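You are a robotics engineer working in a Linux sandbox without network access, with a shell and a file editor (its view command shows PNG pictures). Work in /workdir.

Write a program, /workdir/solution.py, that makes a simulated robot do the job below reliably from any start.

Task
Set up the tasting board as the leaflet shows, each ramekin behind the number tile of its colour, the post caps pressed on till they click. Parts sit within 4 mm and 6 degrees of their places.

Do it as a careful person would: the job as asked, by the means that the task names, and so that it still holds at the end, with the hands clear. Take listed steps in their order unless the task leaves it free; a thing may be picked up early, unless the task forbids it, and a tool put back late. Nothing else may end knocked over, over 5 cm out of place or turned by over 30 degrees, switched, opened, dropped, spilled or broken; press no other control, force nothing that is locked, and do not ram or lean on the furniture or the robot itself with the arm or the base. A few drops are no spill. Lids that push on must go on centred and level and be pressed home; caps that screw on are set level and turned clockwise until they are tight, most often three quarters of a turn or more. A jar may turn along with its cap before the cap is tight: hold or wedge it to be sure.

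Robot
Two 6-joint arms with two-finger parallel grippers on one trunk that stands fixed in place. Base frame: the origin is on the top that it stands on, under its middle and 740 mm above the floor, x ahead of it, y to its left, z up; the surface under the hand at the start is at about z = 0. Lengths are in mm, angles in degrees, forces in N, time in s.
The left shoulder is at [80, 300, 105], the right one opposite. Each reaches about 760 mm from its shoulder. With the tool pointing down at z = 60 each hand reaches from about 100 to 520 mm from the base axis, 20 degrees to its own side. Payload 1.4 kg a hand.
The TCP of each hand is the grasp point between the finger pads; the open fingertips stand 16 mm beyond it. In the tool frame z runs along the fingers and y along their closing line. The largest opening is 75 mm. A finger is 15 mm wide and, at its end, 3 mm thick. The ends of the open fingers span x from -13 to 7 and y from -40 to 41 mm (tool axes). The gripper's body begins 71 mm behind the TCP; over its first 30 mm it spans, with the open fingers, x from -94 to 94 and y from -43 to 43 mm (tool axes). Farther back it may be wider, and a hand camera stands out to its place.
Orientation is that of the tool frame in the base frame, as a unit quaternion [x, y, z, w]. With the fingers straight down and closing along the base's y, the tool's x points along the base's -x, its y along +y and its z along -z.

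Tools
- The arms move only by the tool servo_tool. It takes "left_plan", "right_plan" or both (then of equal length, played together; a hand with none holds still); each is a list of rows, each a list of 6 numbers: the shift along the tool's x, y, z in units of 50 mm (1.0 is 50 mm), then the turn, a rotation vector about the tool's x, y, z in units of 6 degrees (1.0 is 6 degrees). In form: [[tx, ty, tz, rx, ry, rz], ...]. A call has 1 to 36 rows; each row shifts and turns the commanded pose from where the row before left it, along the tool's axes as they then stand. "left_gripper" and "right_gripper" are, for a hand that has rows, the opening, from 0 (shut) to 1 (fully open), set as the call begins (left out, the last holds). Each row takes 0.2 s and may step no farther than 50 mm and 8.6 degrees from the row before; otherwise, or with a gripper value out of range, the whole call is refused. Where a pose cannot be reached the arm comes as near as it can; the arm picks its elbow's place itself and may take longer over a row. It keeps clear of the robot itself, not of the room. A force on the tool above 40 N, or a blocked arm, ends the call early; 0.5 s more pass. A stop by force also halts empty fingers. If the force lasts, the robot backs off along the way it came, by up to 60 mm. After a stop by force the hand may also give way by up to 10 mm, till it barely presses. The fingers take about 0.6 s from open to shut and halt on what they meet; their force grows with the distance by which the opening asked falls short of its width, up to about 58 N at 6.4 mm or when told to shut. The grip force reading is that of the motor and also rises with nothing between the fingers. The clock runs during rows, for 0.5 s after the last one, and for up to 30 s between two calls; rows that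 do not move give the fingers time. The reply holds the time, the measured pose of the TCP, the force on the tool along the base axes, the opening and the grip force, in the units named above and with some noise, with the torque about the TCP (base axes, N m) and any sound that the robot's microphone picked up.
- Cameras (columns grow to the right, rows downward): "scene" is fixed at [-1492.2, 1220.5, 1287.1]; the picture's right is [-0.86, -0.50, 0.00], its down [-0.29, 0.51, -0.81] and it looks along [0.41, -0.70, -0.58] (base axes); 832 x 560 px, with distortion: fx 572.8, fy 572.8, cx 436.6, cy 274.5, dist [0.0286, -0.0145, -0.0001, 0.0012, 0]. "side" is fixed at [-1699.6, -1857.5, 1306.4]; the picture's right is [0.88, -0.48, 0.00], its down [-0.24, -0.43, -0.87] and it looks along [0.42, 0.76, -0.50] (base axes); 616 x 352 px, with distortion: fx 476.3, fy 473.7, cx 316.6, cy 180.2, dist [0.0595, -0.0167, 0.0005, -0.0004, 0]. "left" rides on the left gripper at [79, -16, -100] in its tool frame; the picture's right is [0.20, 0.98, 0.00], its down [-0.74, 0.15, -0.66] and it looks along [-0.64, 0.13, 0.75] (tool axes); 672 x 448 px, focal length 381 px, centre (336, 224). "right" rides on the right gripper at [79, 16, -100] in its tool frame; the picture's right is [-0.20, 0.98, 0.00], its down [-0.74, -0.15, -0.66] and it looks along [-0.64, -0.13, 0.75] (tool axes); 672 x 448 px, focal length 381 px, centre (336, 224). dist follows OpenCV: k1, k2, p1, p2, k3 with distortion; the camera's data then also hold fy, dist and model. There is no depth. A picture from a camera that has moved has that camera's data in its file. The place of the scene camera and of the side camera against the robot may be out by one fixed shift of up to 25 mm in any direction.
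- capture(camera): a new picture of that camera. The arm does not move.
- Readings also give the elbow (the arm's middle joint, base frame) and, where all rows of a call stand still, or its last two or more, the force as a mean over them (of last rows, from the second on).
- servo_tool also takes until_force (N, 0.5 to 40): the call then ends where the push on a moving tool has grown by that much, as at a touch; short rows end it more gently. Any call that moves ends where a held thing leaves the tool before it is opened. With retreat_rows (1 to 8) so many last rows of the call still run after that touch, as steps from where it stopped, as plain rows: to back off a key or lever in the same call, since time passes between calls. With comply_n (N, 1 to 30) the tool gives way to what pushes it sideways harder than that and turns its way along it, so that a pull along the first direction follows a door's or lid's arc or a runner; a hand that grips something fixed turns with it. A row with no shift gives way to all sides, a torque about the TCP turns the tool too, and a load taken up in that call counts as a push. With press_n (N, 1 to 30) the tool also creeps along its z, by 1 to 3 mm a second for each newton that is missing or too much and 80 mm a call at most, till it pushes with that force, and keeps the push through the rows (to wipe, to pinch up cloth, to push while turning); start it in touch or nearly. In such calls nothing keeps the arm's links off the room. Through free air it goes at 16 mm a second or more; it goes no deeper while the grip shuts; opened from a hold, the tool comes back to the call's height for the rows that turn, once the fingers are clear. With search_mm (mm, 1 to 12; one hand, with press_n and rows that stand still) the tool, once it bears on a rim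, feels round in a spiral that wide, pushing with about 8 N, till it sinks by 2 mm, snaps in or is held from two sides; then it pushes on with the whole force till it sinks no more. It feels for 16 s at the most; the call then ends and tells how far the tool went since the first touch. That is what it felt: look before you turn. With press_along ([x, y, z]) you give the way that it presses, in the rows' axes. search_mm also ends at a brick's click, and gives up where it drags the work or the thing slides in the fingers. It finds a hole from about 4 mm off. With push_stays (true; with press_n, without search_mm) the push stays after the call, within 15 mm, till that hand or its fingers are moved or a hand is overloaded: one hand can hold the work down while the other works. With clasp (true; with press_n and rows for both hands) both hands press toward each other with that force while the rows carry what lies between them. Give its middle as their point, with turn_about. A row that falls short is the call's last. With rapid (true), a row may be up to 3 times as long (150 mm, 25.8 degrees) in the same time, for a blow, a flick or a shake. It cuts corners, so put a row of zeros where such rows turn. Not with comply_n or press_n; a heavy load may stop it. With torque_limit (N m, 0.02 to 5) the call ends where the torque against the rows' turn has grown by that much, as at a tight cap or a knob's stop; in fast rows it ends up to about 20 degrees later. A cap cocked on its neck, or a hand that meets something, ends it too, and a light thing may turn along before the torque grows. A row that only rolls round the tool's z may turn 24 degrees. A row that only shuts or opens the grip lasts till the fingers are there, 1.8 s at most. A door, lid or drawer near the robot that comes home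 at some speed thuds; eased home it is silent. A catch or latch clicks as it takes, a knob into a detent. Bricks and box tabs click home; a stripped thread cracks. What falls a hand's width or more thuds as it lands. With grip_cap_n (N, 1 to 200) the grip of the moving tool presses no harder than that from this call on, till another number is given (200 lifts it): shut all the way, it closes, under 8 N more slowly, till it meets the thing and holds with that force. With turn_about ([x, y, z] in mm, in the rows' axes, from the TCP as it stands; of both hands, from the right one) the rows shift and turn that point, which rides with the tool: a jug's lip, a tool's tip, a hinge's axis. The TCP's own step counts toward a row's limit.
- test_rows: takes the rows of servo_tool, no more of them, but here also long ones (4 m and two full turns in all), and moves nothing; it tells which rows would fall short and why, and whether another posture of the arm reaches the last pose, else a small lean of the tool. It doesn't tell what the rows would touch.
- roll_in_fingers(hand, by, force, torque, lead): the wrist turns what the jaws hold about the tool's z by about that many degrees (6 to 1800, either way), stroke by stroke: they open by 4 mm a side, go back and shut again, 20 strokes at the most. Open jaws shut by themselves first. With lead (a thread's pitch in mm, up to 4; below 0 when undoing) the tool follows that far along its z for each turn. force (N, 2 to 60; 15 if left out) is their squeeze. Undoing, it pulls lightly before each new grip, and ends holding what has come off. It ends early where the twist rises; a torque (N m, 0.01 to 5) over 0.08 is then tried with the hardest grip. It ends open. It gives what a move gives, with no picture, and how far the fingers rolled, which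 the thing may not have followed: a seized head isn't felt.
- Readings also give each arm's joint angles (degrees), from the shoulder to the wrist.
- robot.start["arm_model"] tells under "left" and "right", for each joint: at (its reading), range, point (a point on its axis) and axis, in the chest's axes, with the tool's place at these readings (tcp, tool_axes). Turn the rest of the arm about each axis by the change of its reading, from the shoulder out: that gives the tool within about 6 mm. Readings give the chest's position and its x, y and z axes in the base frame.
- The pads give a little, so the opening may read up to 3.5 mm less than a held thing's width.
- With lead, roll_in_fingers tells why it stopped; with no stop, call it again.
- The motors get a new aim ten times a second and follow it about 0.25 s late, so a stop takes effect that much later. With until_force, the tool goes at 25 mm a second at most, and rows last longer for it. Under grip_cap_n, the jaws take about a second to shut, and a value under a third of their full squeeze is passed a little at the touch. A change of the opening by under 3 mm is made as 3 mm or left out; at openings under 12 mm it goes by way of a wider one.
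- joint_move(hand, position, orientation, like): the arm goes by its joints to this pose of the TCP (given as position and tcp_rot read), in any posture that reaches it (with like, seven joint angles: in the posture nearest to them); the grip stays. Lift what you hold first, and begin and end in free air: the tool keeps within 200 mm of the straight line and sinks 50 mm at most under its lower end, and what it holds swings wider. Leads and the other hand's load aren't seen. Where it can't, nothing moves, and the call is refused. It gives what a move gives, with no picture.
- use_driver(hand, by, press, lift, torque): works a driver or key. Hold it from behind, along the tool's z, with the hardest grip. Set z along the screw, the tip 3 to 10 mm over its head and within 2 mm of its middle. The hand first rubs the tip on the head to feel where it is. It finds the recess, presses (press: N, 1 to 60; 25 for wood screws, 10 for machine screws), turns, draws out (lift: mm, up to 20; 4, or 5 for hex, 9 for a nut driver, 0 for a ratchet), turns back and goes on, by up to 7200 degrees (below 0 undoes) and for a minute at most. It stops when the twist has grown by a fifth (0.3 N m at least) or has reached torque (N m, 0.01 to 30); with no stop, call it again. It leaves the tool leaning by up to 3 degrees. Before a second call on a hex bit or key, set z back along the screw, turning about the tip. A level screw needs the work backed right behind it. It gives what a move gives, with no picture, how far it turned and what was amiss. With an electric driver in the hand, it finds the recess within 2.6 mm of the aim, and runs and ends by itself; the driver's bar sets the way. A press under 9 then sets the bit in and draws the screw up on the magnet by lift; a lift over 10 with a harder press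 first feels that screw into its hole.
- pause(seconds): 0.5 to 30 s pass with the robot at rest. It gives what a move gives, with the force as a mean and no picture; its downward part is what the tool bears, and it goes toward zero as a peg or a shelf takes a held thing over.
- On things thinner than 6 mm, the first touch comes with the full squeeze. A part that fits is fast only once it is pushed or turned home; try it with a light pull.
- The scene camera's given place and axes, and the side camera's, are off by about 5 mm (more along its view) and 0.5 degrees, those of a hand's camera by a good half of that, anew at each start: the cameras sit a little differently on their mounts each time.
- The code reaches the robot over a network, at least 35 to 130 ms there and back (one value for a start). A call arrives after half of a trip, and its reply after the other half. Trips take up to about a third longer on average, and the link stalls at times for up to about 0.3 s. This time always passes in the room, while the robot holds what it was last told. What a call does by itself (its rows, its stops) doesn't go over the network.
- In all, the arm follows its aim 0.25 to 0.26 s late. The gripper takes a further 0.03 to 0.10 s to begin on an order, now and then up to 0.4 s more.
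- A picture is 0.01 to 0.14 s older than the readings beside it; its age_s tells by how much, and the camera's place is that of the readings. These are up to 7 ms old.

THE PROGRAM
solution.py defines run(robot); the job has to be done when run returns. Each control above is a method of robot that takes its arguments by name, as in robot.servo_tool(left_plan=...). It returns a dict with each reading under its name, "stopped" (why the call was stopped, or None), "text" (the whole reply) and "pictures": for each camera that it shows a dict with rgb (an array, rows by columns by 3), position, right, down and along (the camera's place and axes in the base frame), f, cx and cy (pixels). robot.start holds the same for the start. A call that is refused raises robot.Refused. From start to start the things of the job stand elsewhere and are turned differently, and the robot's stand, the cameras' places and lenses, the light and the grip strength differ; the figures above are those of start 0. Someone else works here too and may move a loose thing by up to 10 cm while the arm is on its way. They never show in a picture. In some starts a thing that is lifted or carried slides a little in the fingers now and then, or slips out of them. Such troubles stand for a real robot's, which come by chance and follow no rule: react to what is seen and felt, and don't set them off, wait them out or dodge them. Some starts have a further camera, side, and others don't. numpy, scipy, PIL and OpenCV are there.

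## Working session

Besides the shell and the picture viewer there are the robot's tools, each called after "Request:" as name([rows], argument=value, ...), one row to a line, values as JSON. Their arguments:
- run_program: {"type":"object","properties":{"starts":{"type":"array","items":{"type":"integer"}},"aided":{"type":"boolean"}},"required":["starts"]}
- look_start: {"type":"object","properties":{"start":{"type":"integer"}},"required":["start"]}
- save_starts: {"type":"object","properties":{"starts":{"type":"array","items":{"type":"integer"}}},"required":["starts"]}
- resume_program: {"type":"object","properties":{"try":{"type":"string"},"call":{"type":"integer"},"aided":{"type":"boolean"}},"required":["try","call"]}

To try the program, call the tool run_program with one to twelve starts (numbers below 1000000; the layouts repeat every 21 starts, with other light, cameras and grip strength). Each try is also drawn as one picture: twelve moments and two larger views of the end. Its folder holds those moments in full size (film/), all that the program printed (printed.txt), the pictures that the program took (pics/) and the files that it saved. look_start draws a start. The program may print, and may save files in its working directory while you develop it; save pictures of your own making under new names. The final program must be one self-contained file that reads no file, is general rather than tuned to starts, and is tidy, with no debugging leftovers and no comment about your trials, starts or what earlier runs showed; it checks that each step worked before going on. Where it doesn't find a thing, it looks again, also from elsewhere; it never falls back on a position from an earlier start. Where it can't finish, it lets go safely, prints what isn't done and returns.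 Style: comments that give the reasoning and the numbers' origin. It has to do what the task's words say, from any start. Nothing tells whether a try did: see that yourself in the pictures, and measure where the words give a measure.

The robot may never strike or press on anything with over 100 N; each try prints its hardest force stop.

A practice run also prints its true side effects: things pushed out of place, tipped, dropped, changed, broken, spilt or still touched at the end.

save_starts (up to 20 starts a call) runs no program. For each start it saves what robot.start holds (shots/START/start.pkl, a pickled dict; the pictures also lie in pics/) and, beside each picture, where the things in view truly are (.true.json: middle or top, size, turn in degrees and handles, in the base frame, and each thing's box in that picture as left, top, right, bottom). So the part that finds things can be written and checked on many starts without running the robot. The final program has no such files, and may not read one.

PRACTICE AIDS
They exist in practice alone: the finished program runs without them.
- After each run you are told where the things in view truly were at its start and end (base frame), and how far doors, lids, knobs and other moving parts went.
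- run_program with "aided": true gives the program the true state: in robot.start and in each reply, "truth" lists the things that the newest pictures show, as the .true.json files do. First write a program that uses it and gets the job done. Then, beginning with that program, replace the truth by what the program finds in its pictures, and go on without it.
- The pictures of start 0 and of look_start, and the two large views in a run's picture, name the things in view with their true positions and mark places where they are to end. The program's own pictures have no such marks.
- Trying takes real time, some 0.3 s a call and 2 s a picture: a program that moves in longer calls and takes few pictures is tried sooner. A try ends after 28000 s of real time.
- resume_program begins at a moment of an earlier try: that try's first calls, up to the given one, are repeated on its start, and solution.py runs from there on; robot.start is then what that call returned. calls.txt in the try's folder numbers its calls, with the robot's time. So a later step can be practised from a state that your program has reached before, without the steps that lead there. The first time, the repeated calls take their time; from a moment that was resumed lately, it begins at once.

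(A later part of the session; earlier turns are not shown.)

View /workdir/runs/035_start2008/film.png

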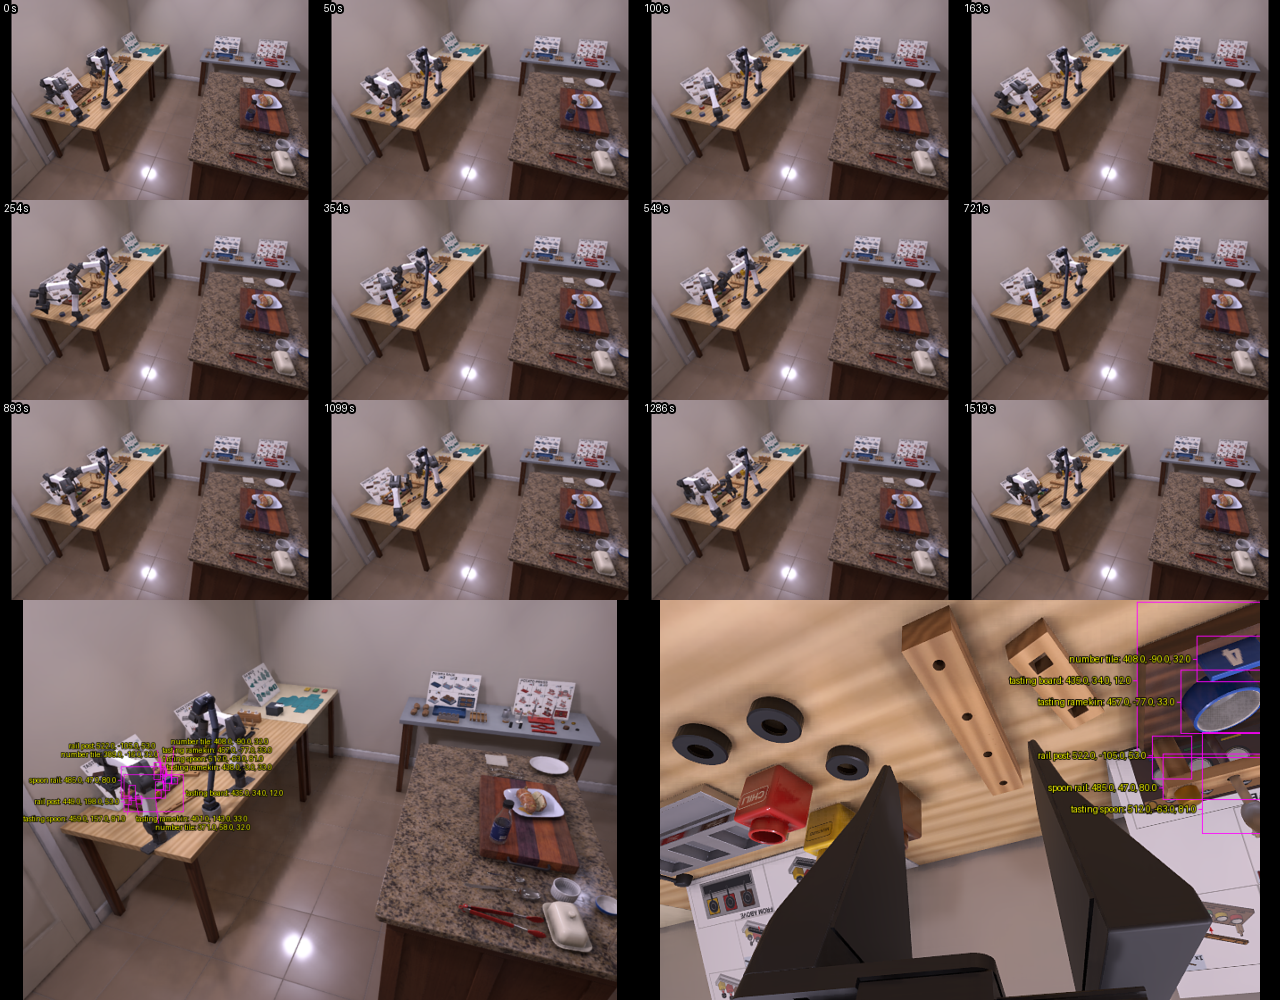

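View /tmp/e2000.png

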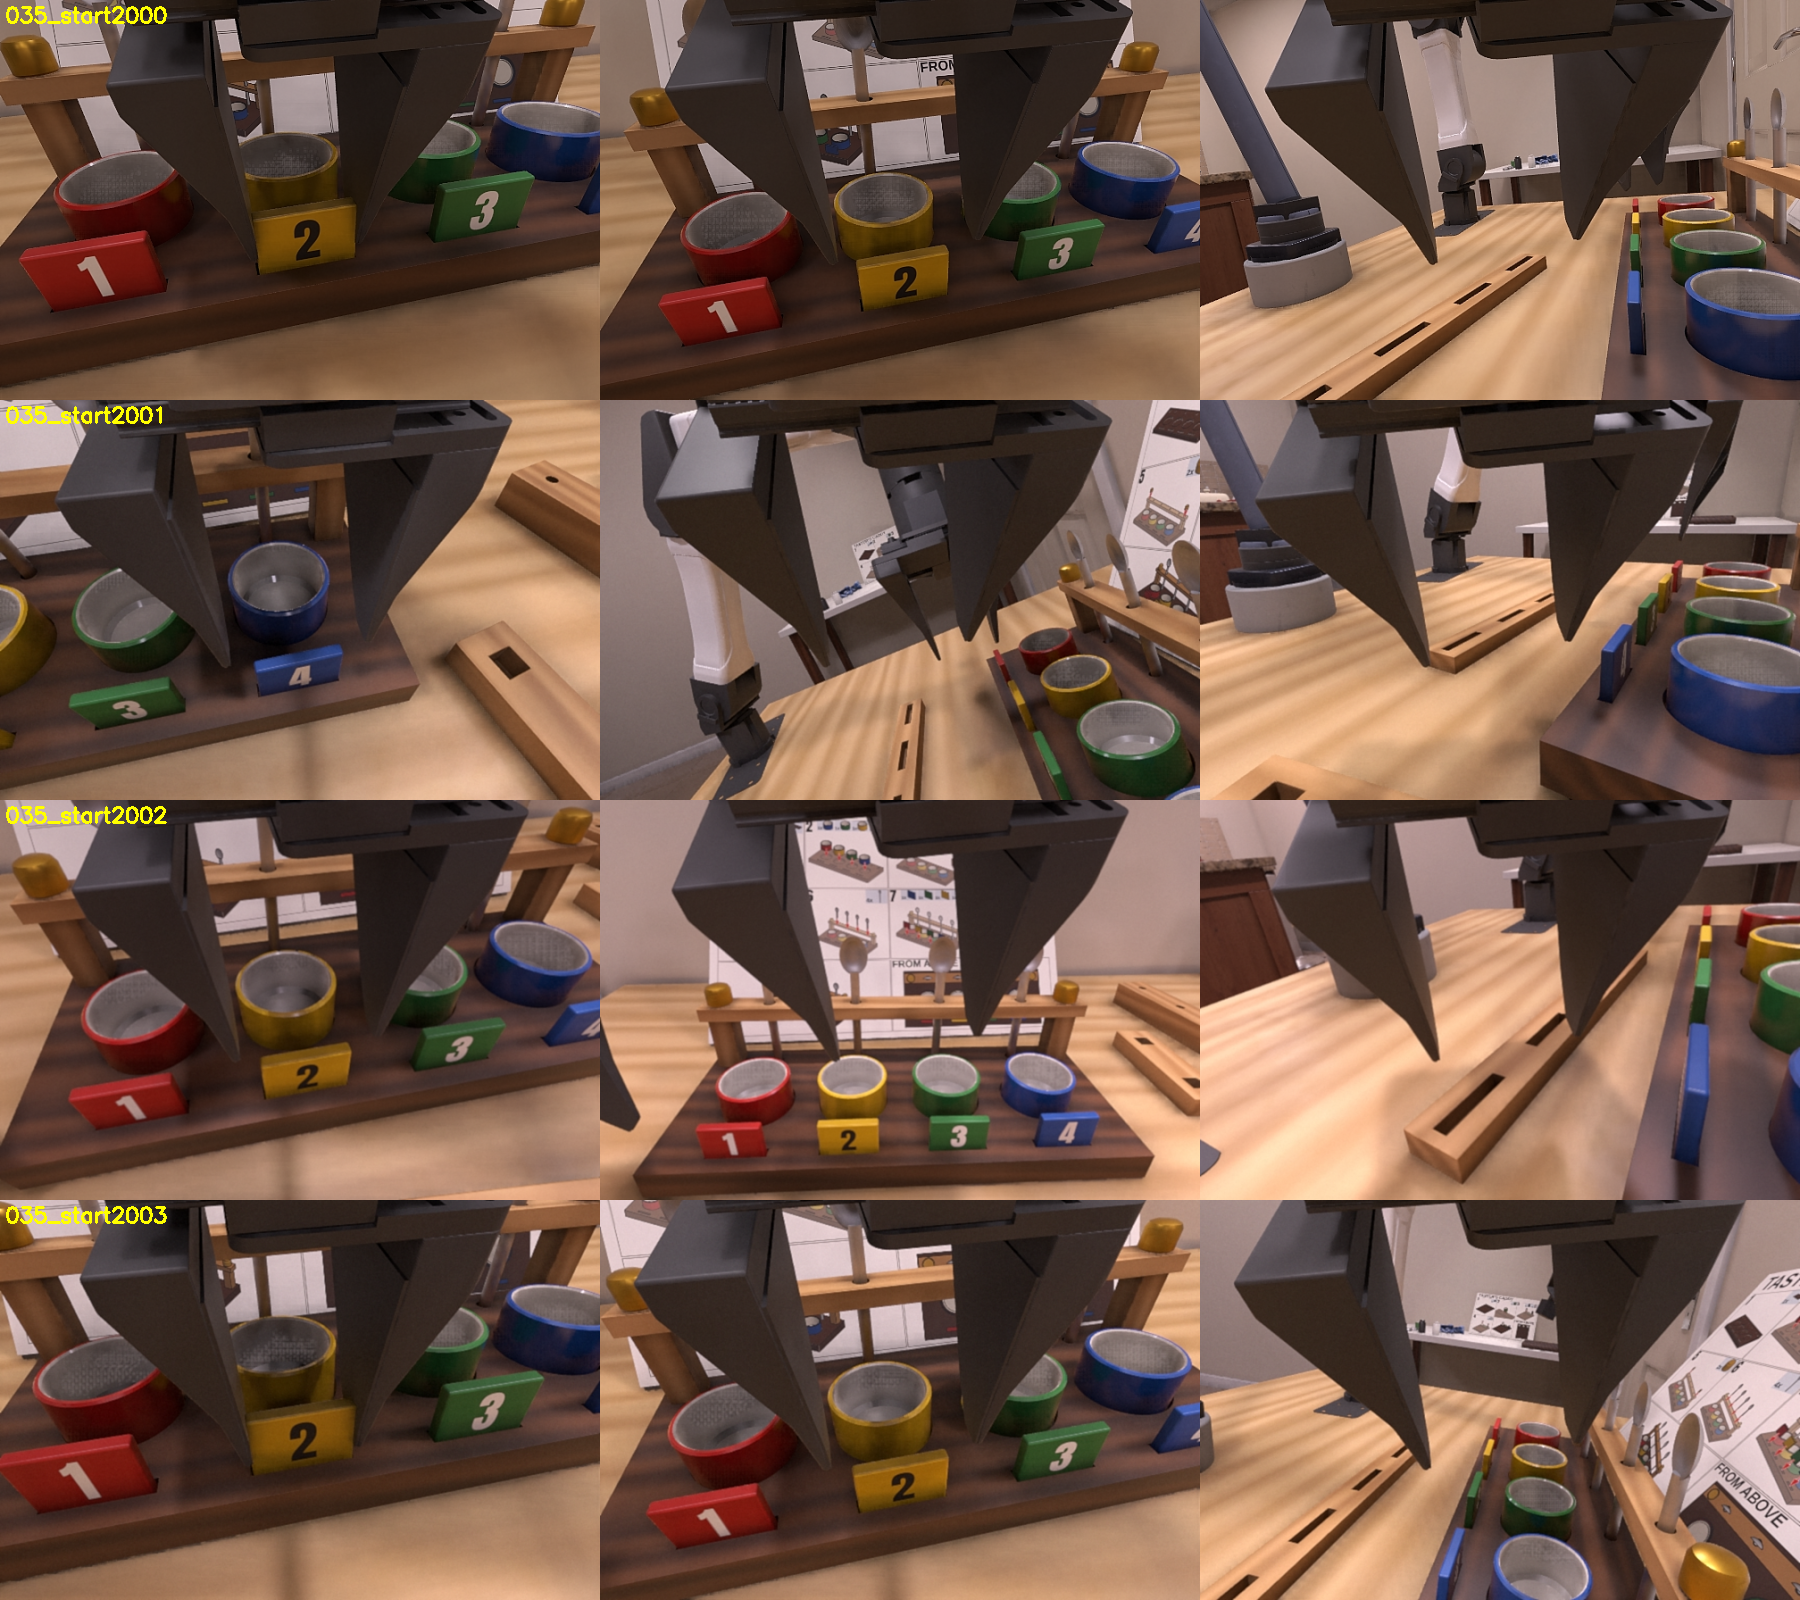

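View /tmp/e2004.png

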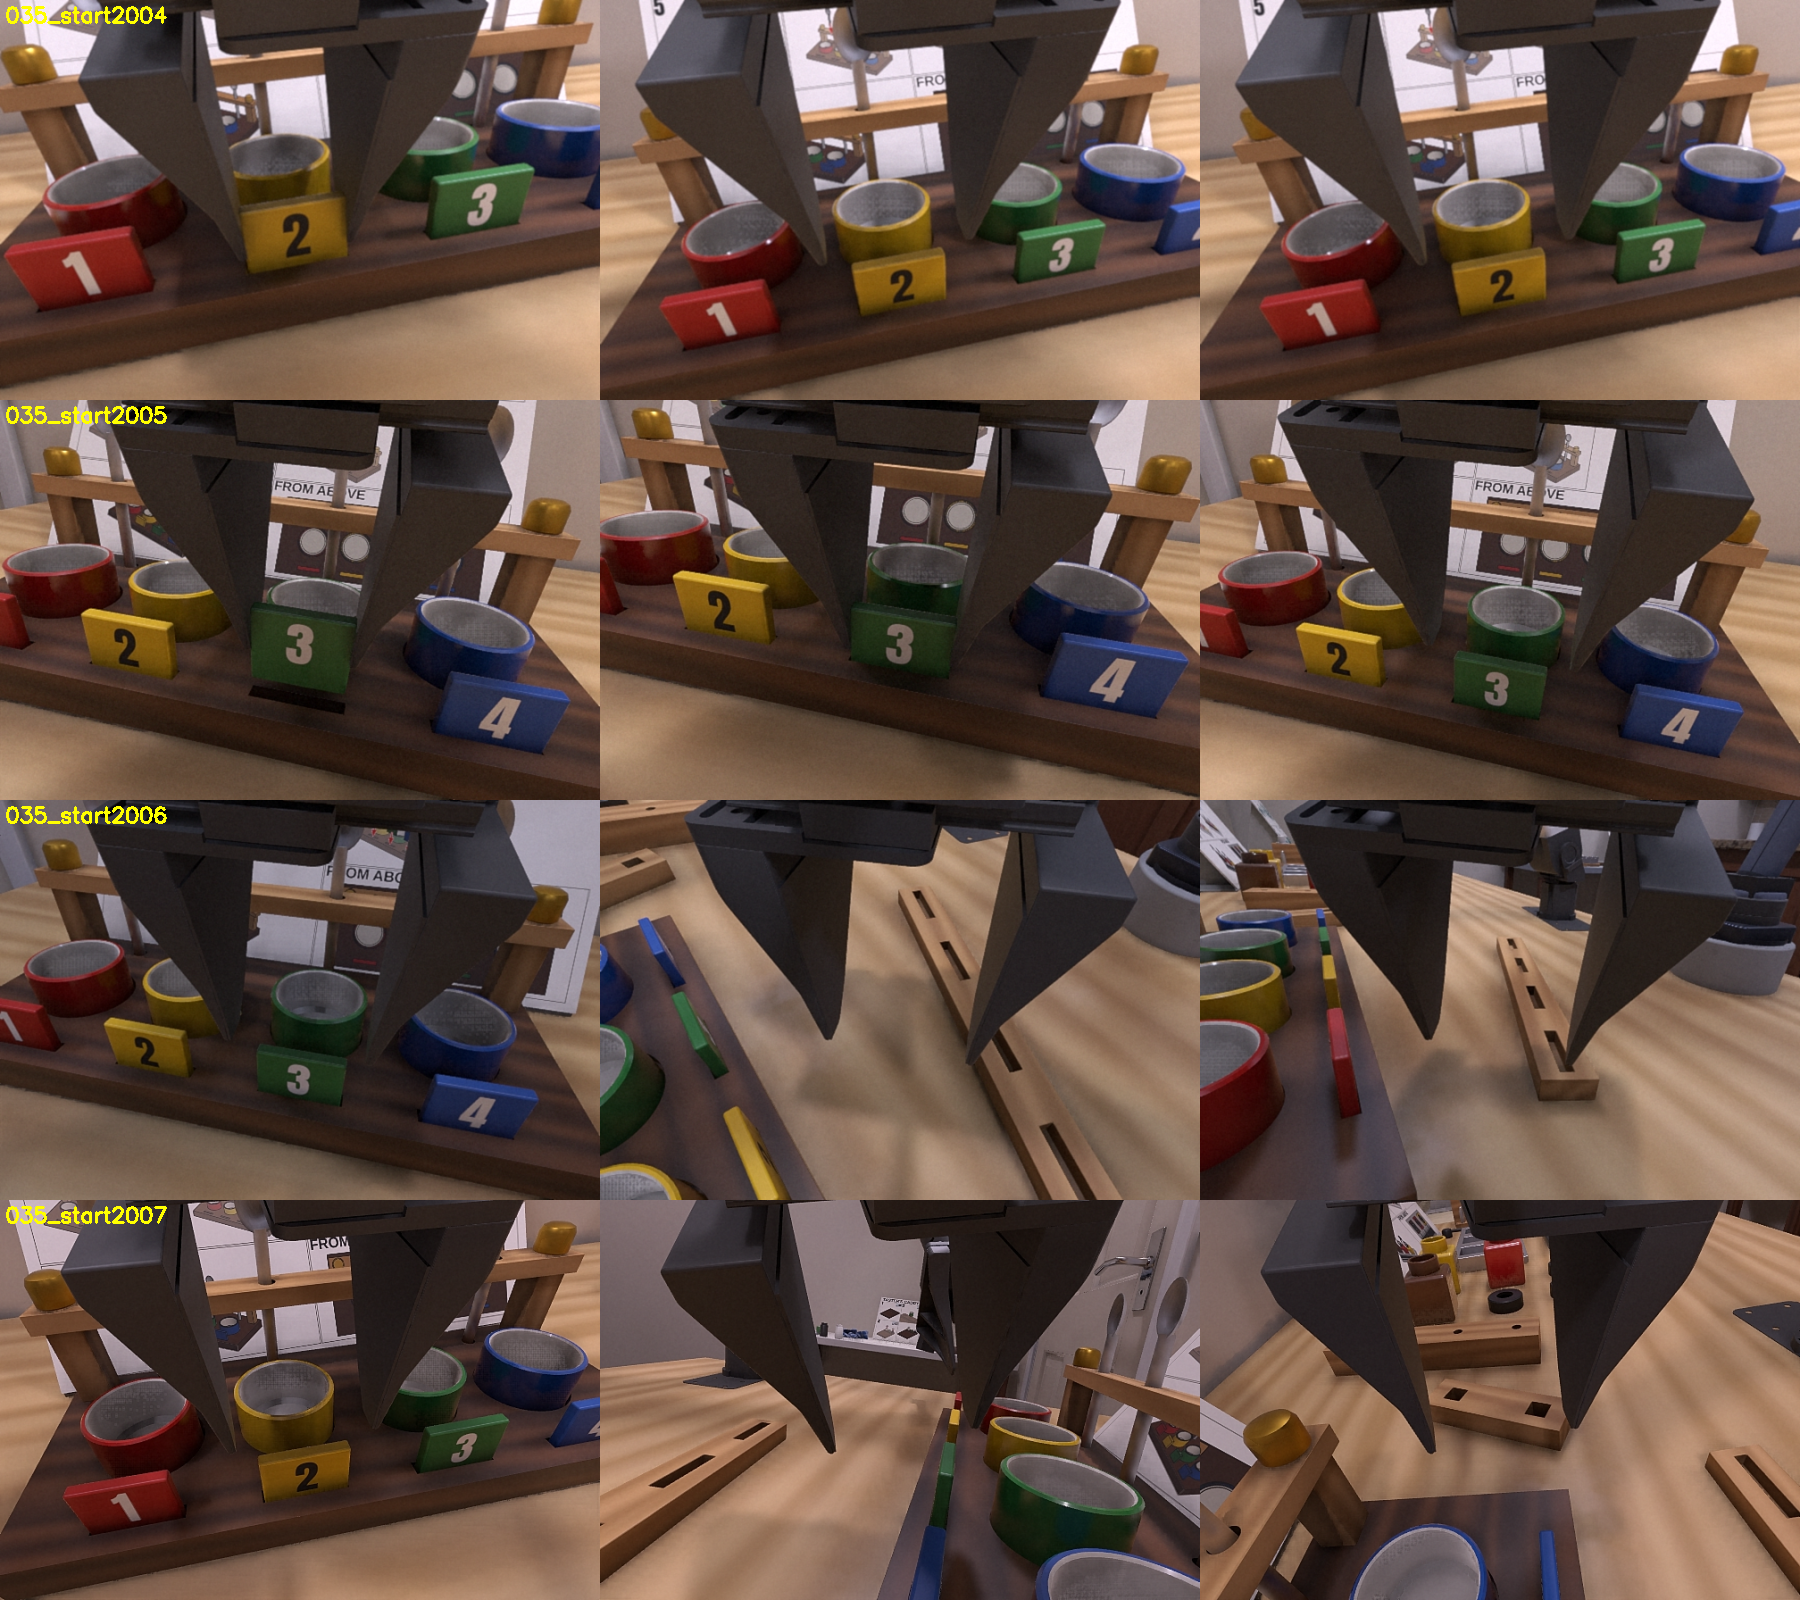

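View /tmp/e2008.png

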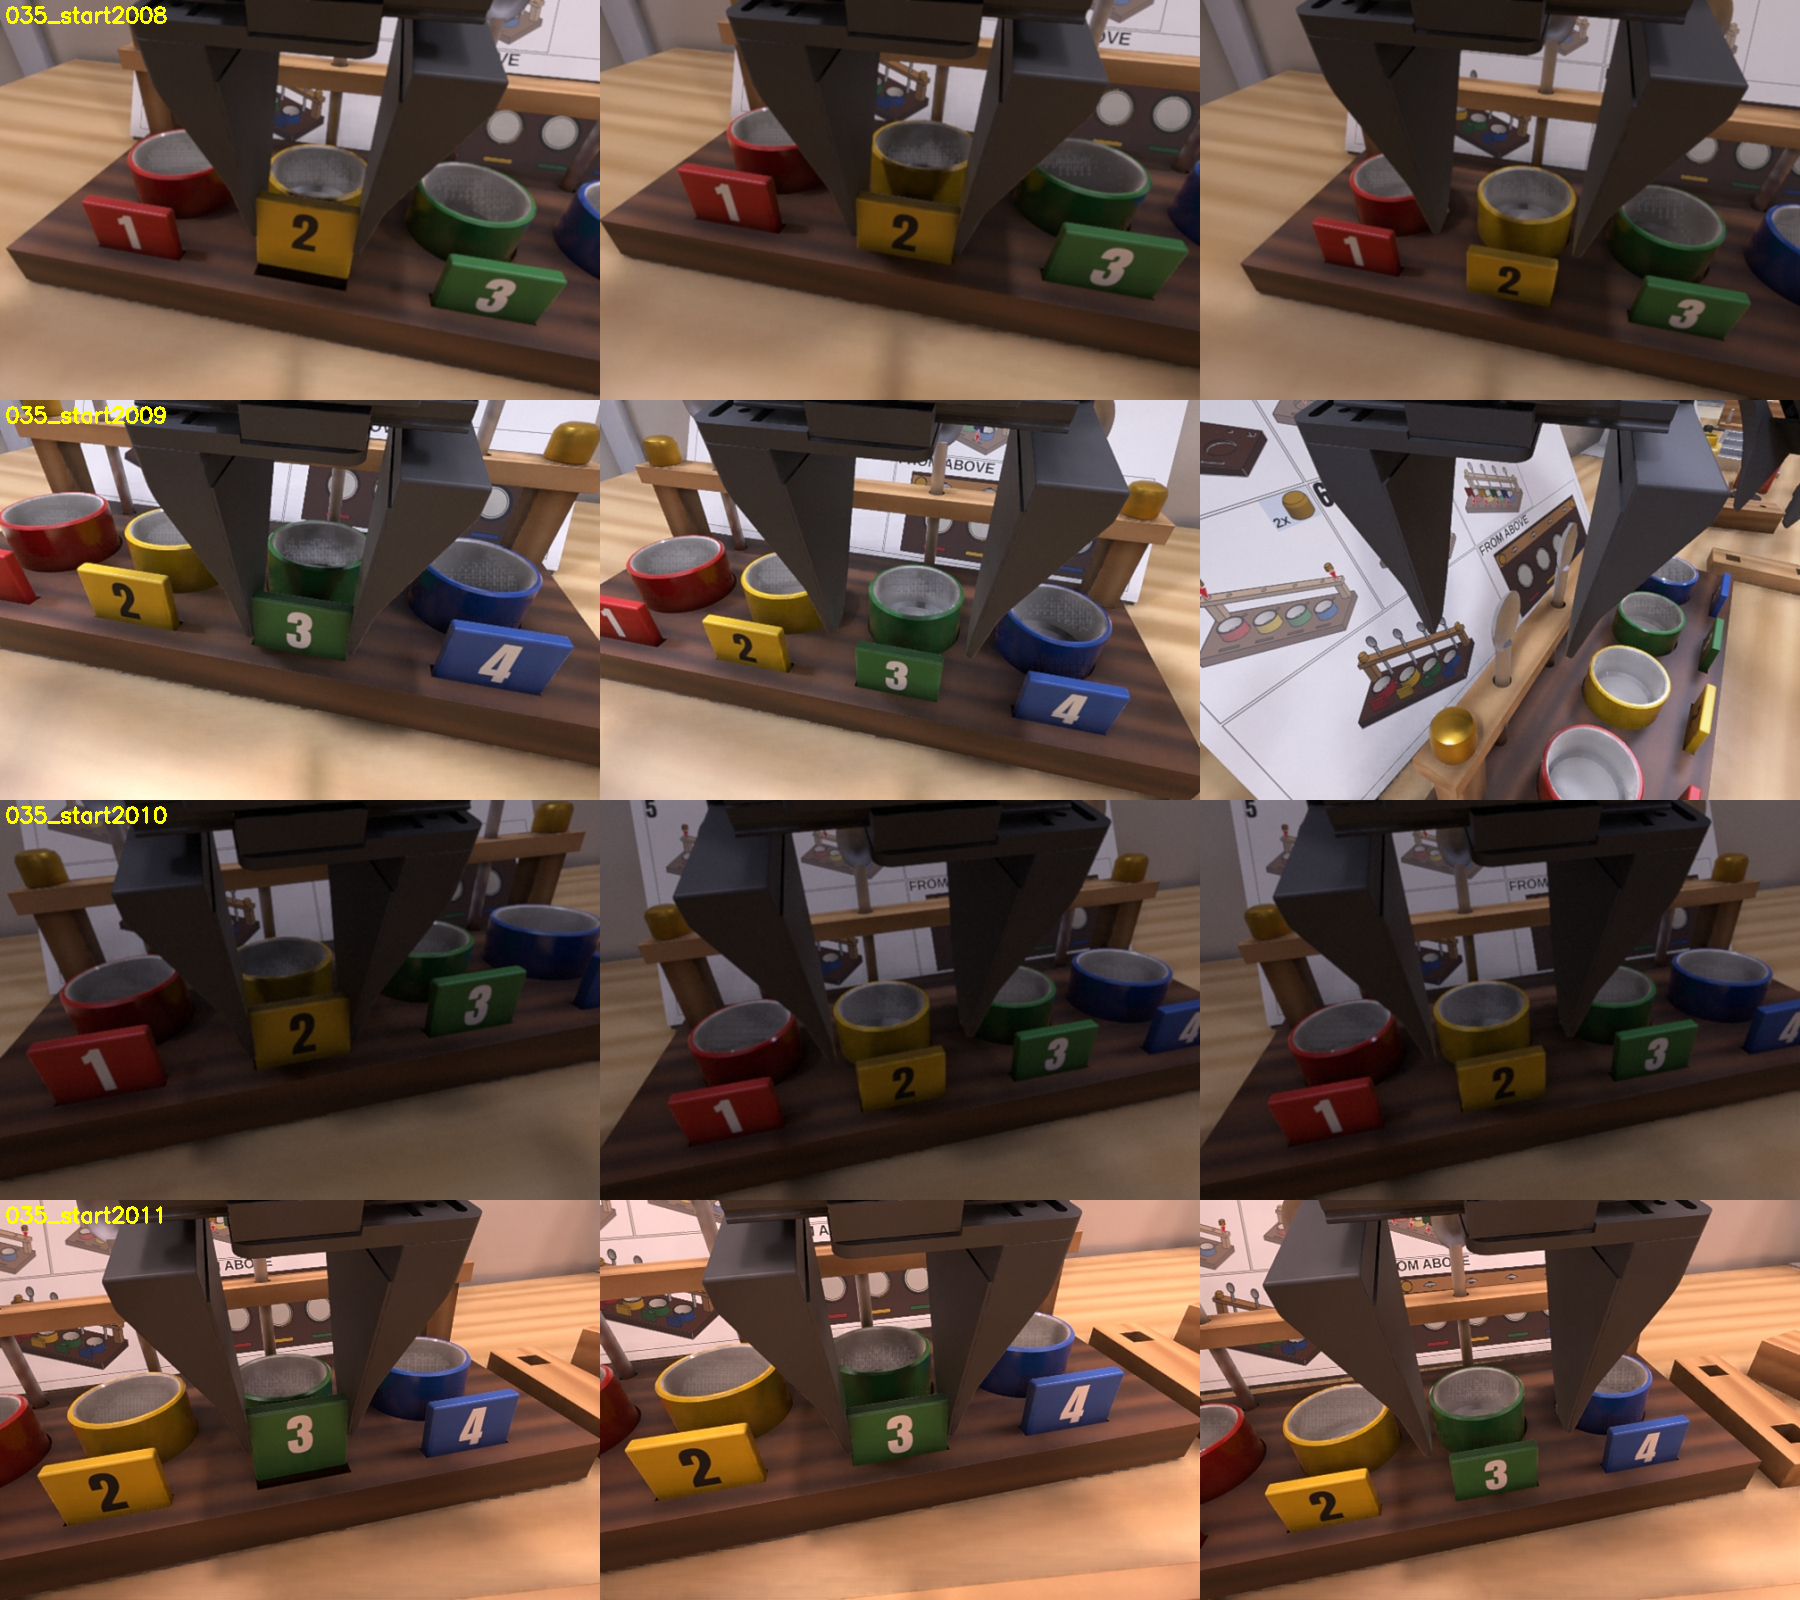

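```bash
cd /workdir && head -5 runs/035_start2011/calls.txt; for s in $(seq 2000 2011); do echo "$s clicks: $(grep -ci 'click' runs/035_start$s/calls.txt) thuds: $(grep -ci thud runs/035_start$s/calls.txt) left-tool: $(grep -ci 'left the tool' runs/035_start$s/calls.txt)"; done
python3 - <<'E'
import glob,os,cv2,numpy as np
rows=[]
for s in (2001,2008,2011):
    fs=sorted(glob.glob(f'/workdir/runs/035_start{s}/pics/*.png'),key=lambda f:int(os.path.basename(f).split('_')[0]))[-8:]
    ims=[cv2.resize(cv2.imread(f)[::-1,::-1],(450,300),interpolation=cv2.INTER_AREA) for f in fs]
    for im,f in zip(ims,fs): cv2.putText(im,f'{s} '+os.path.basename(f),(5,18),0,0.55,(0,255,255),2)
    rows+= [np.hstack(ims[:4]),np.hstack(ims[4:])]
cv2.imwrite('/tmp/caps.png',np.vstack(rows))
E
```

```text
1 2.5 s servo_tool
2 4.7 s servo_tool
3 6.7 s servo_tool
4 8.7 s servo_tool
5 10.9 s servo_tool
2000 clicks: 0 thuds: 0 left-tool: 0
2001 clicks: 0 thuds: 0 left-tool: 0
2002 clicks: 0 thuds: 0 left-tool: 0
2003 clicks: 0 thuds: 0 left-tool: 0
2004 clicks: 0 thuds: 0 left-tool: 0
2005 clicks: 0 thuds: 0 left-tool: 0
2006 clicks: 0 thuds: 0 left-tool: 0
2007 clicks: 0 thuds: 0 left-tool: 0
2008 clicks: 0 thuds: 0 left-tool: 0
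2009 clicks: 0 thuds: 0 left-tool: 0
2010 clicks: 0 thuds: 0 left-tool: 0
2011 clicks: 0 thuds: 0 left-tool: 0
```

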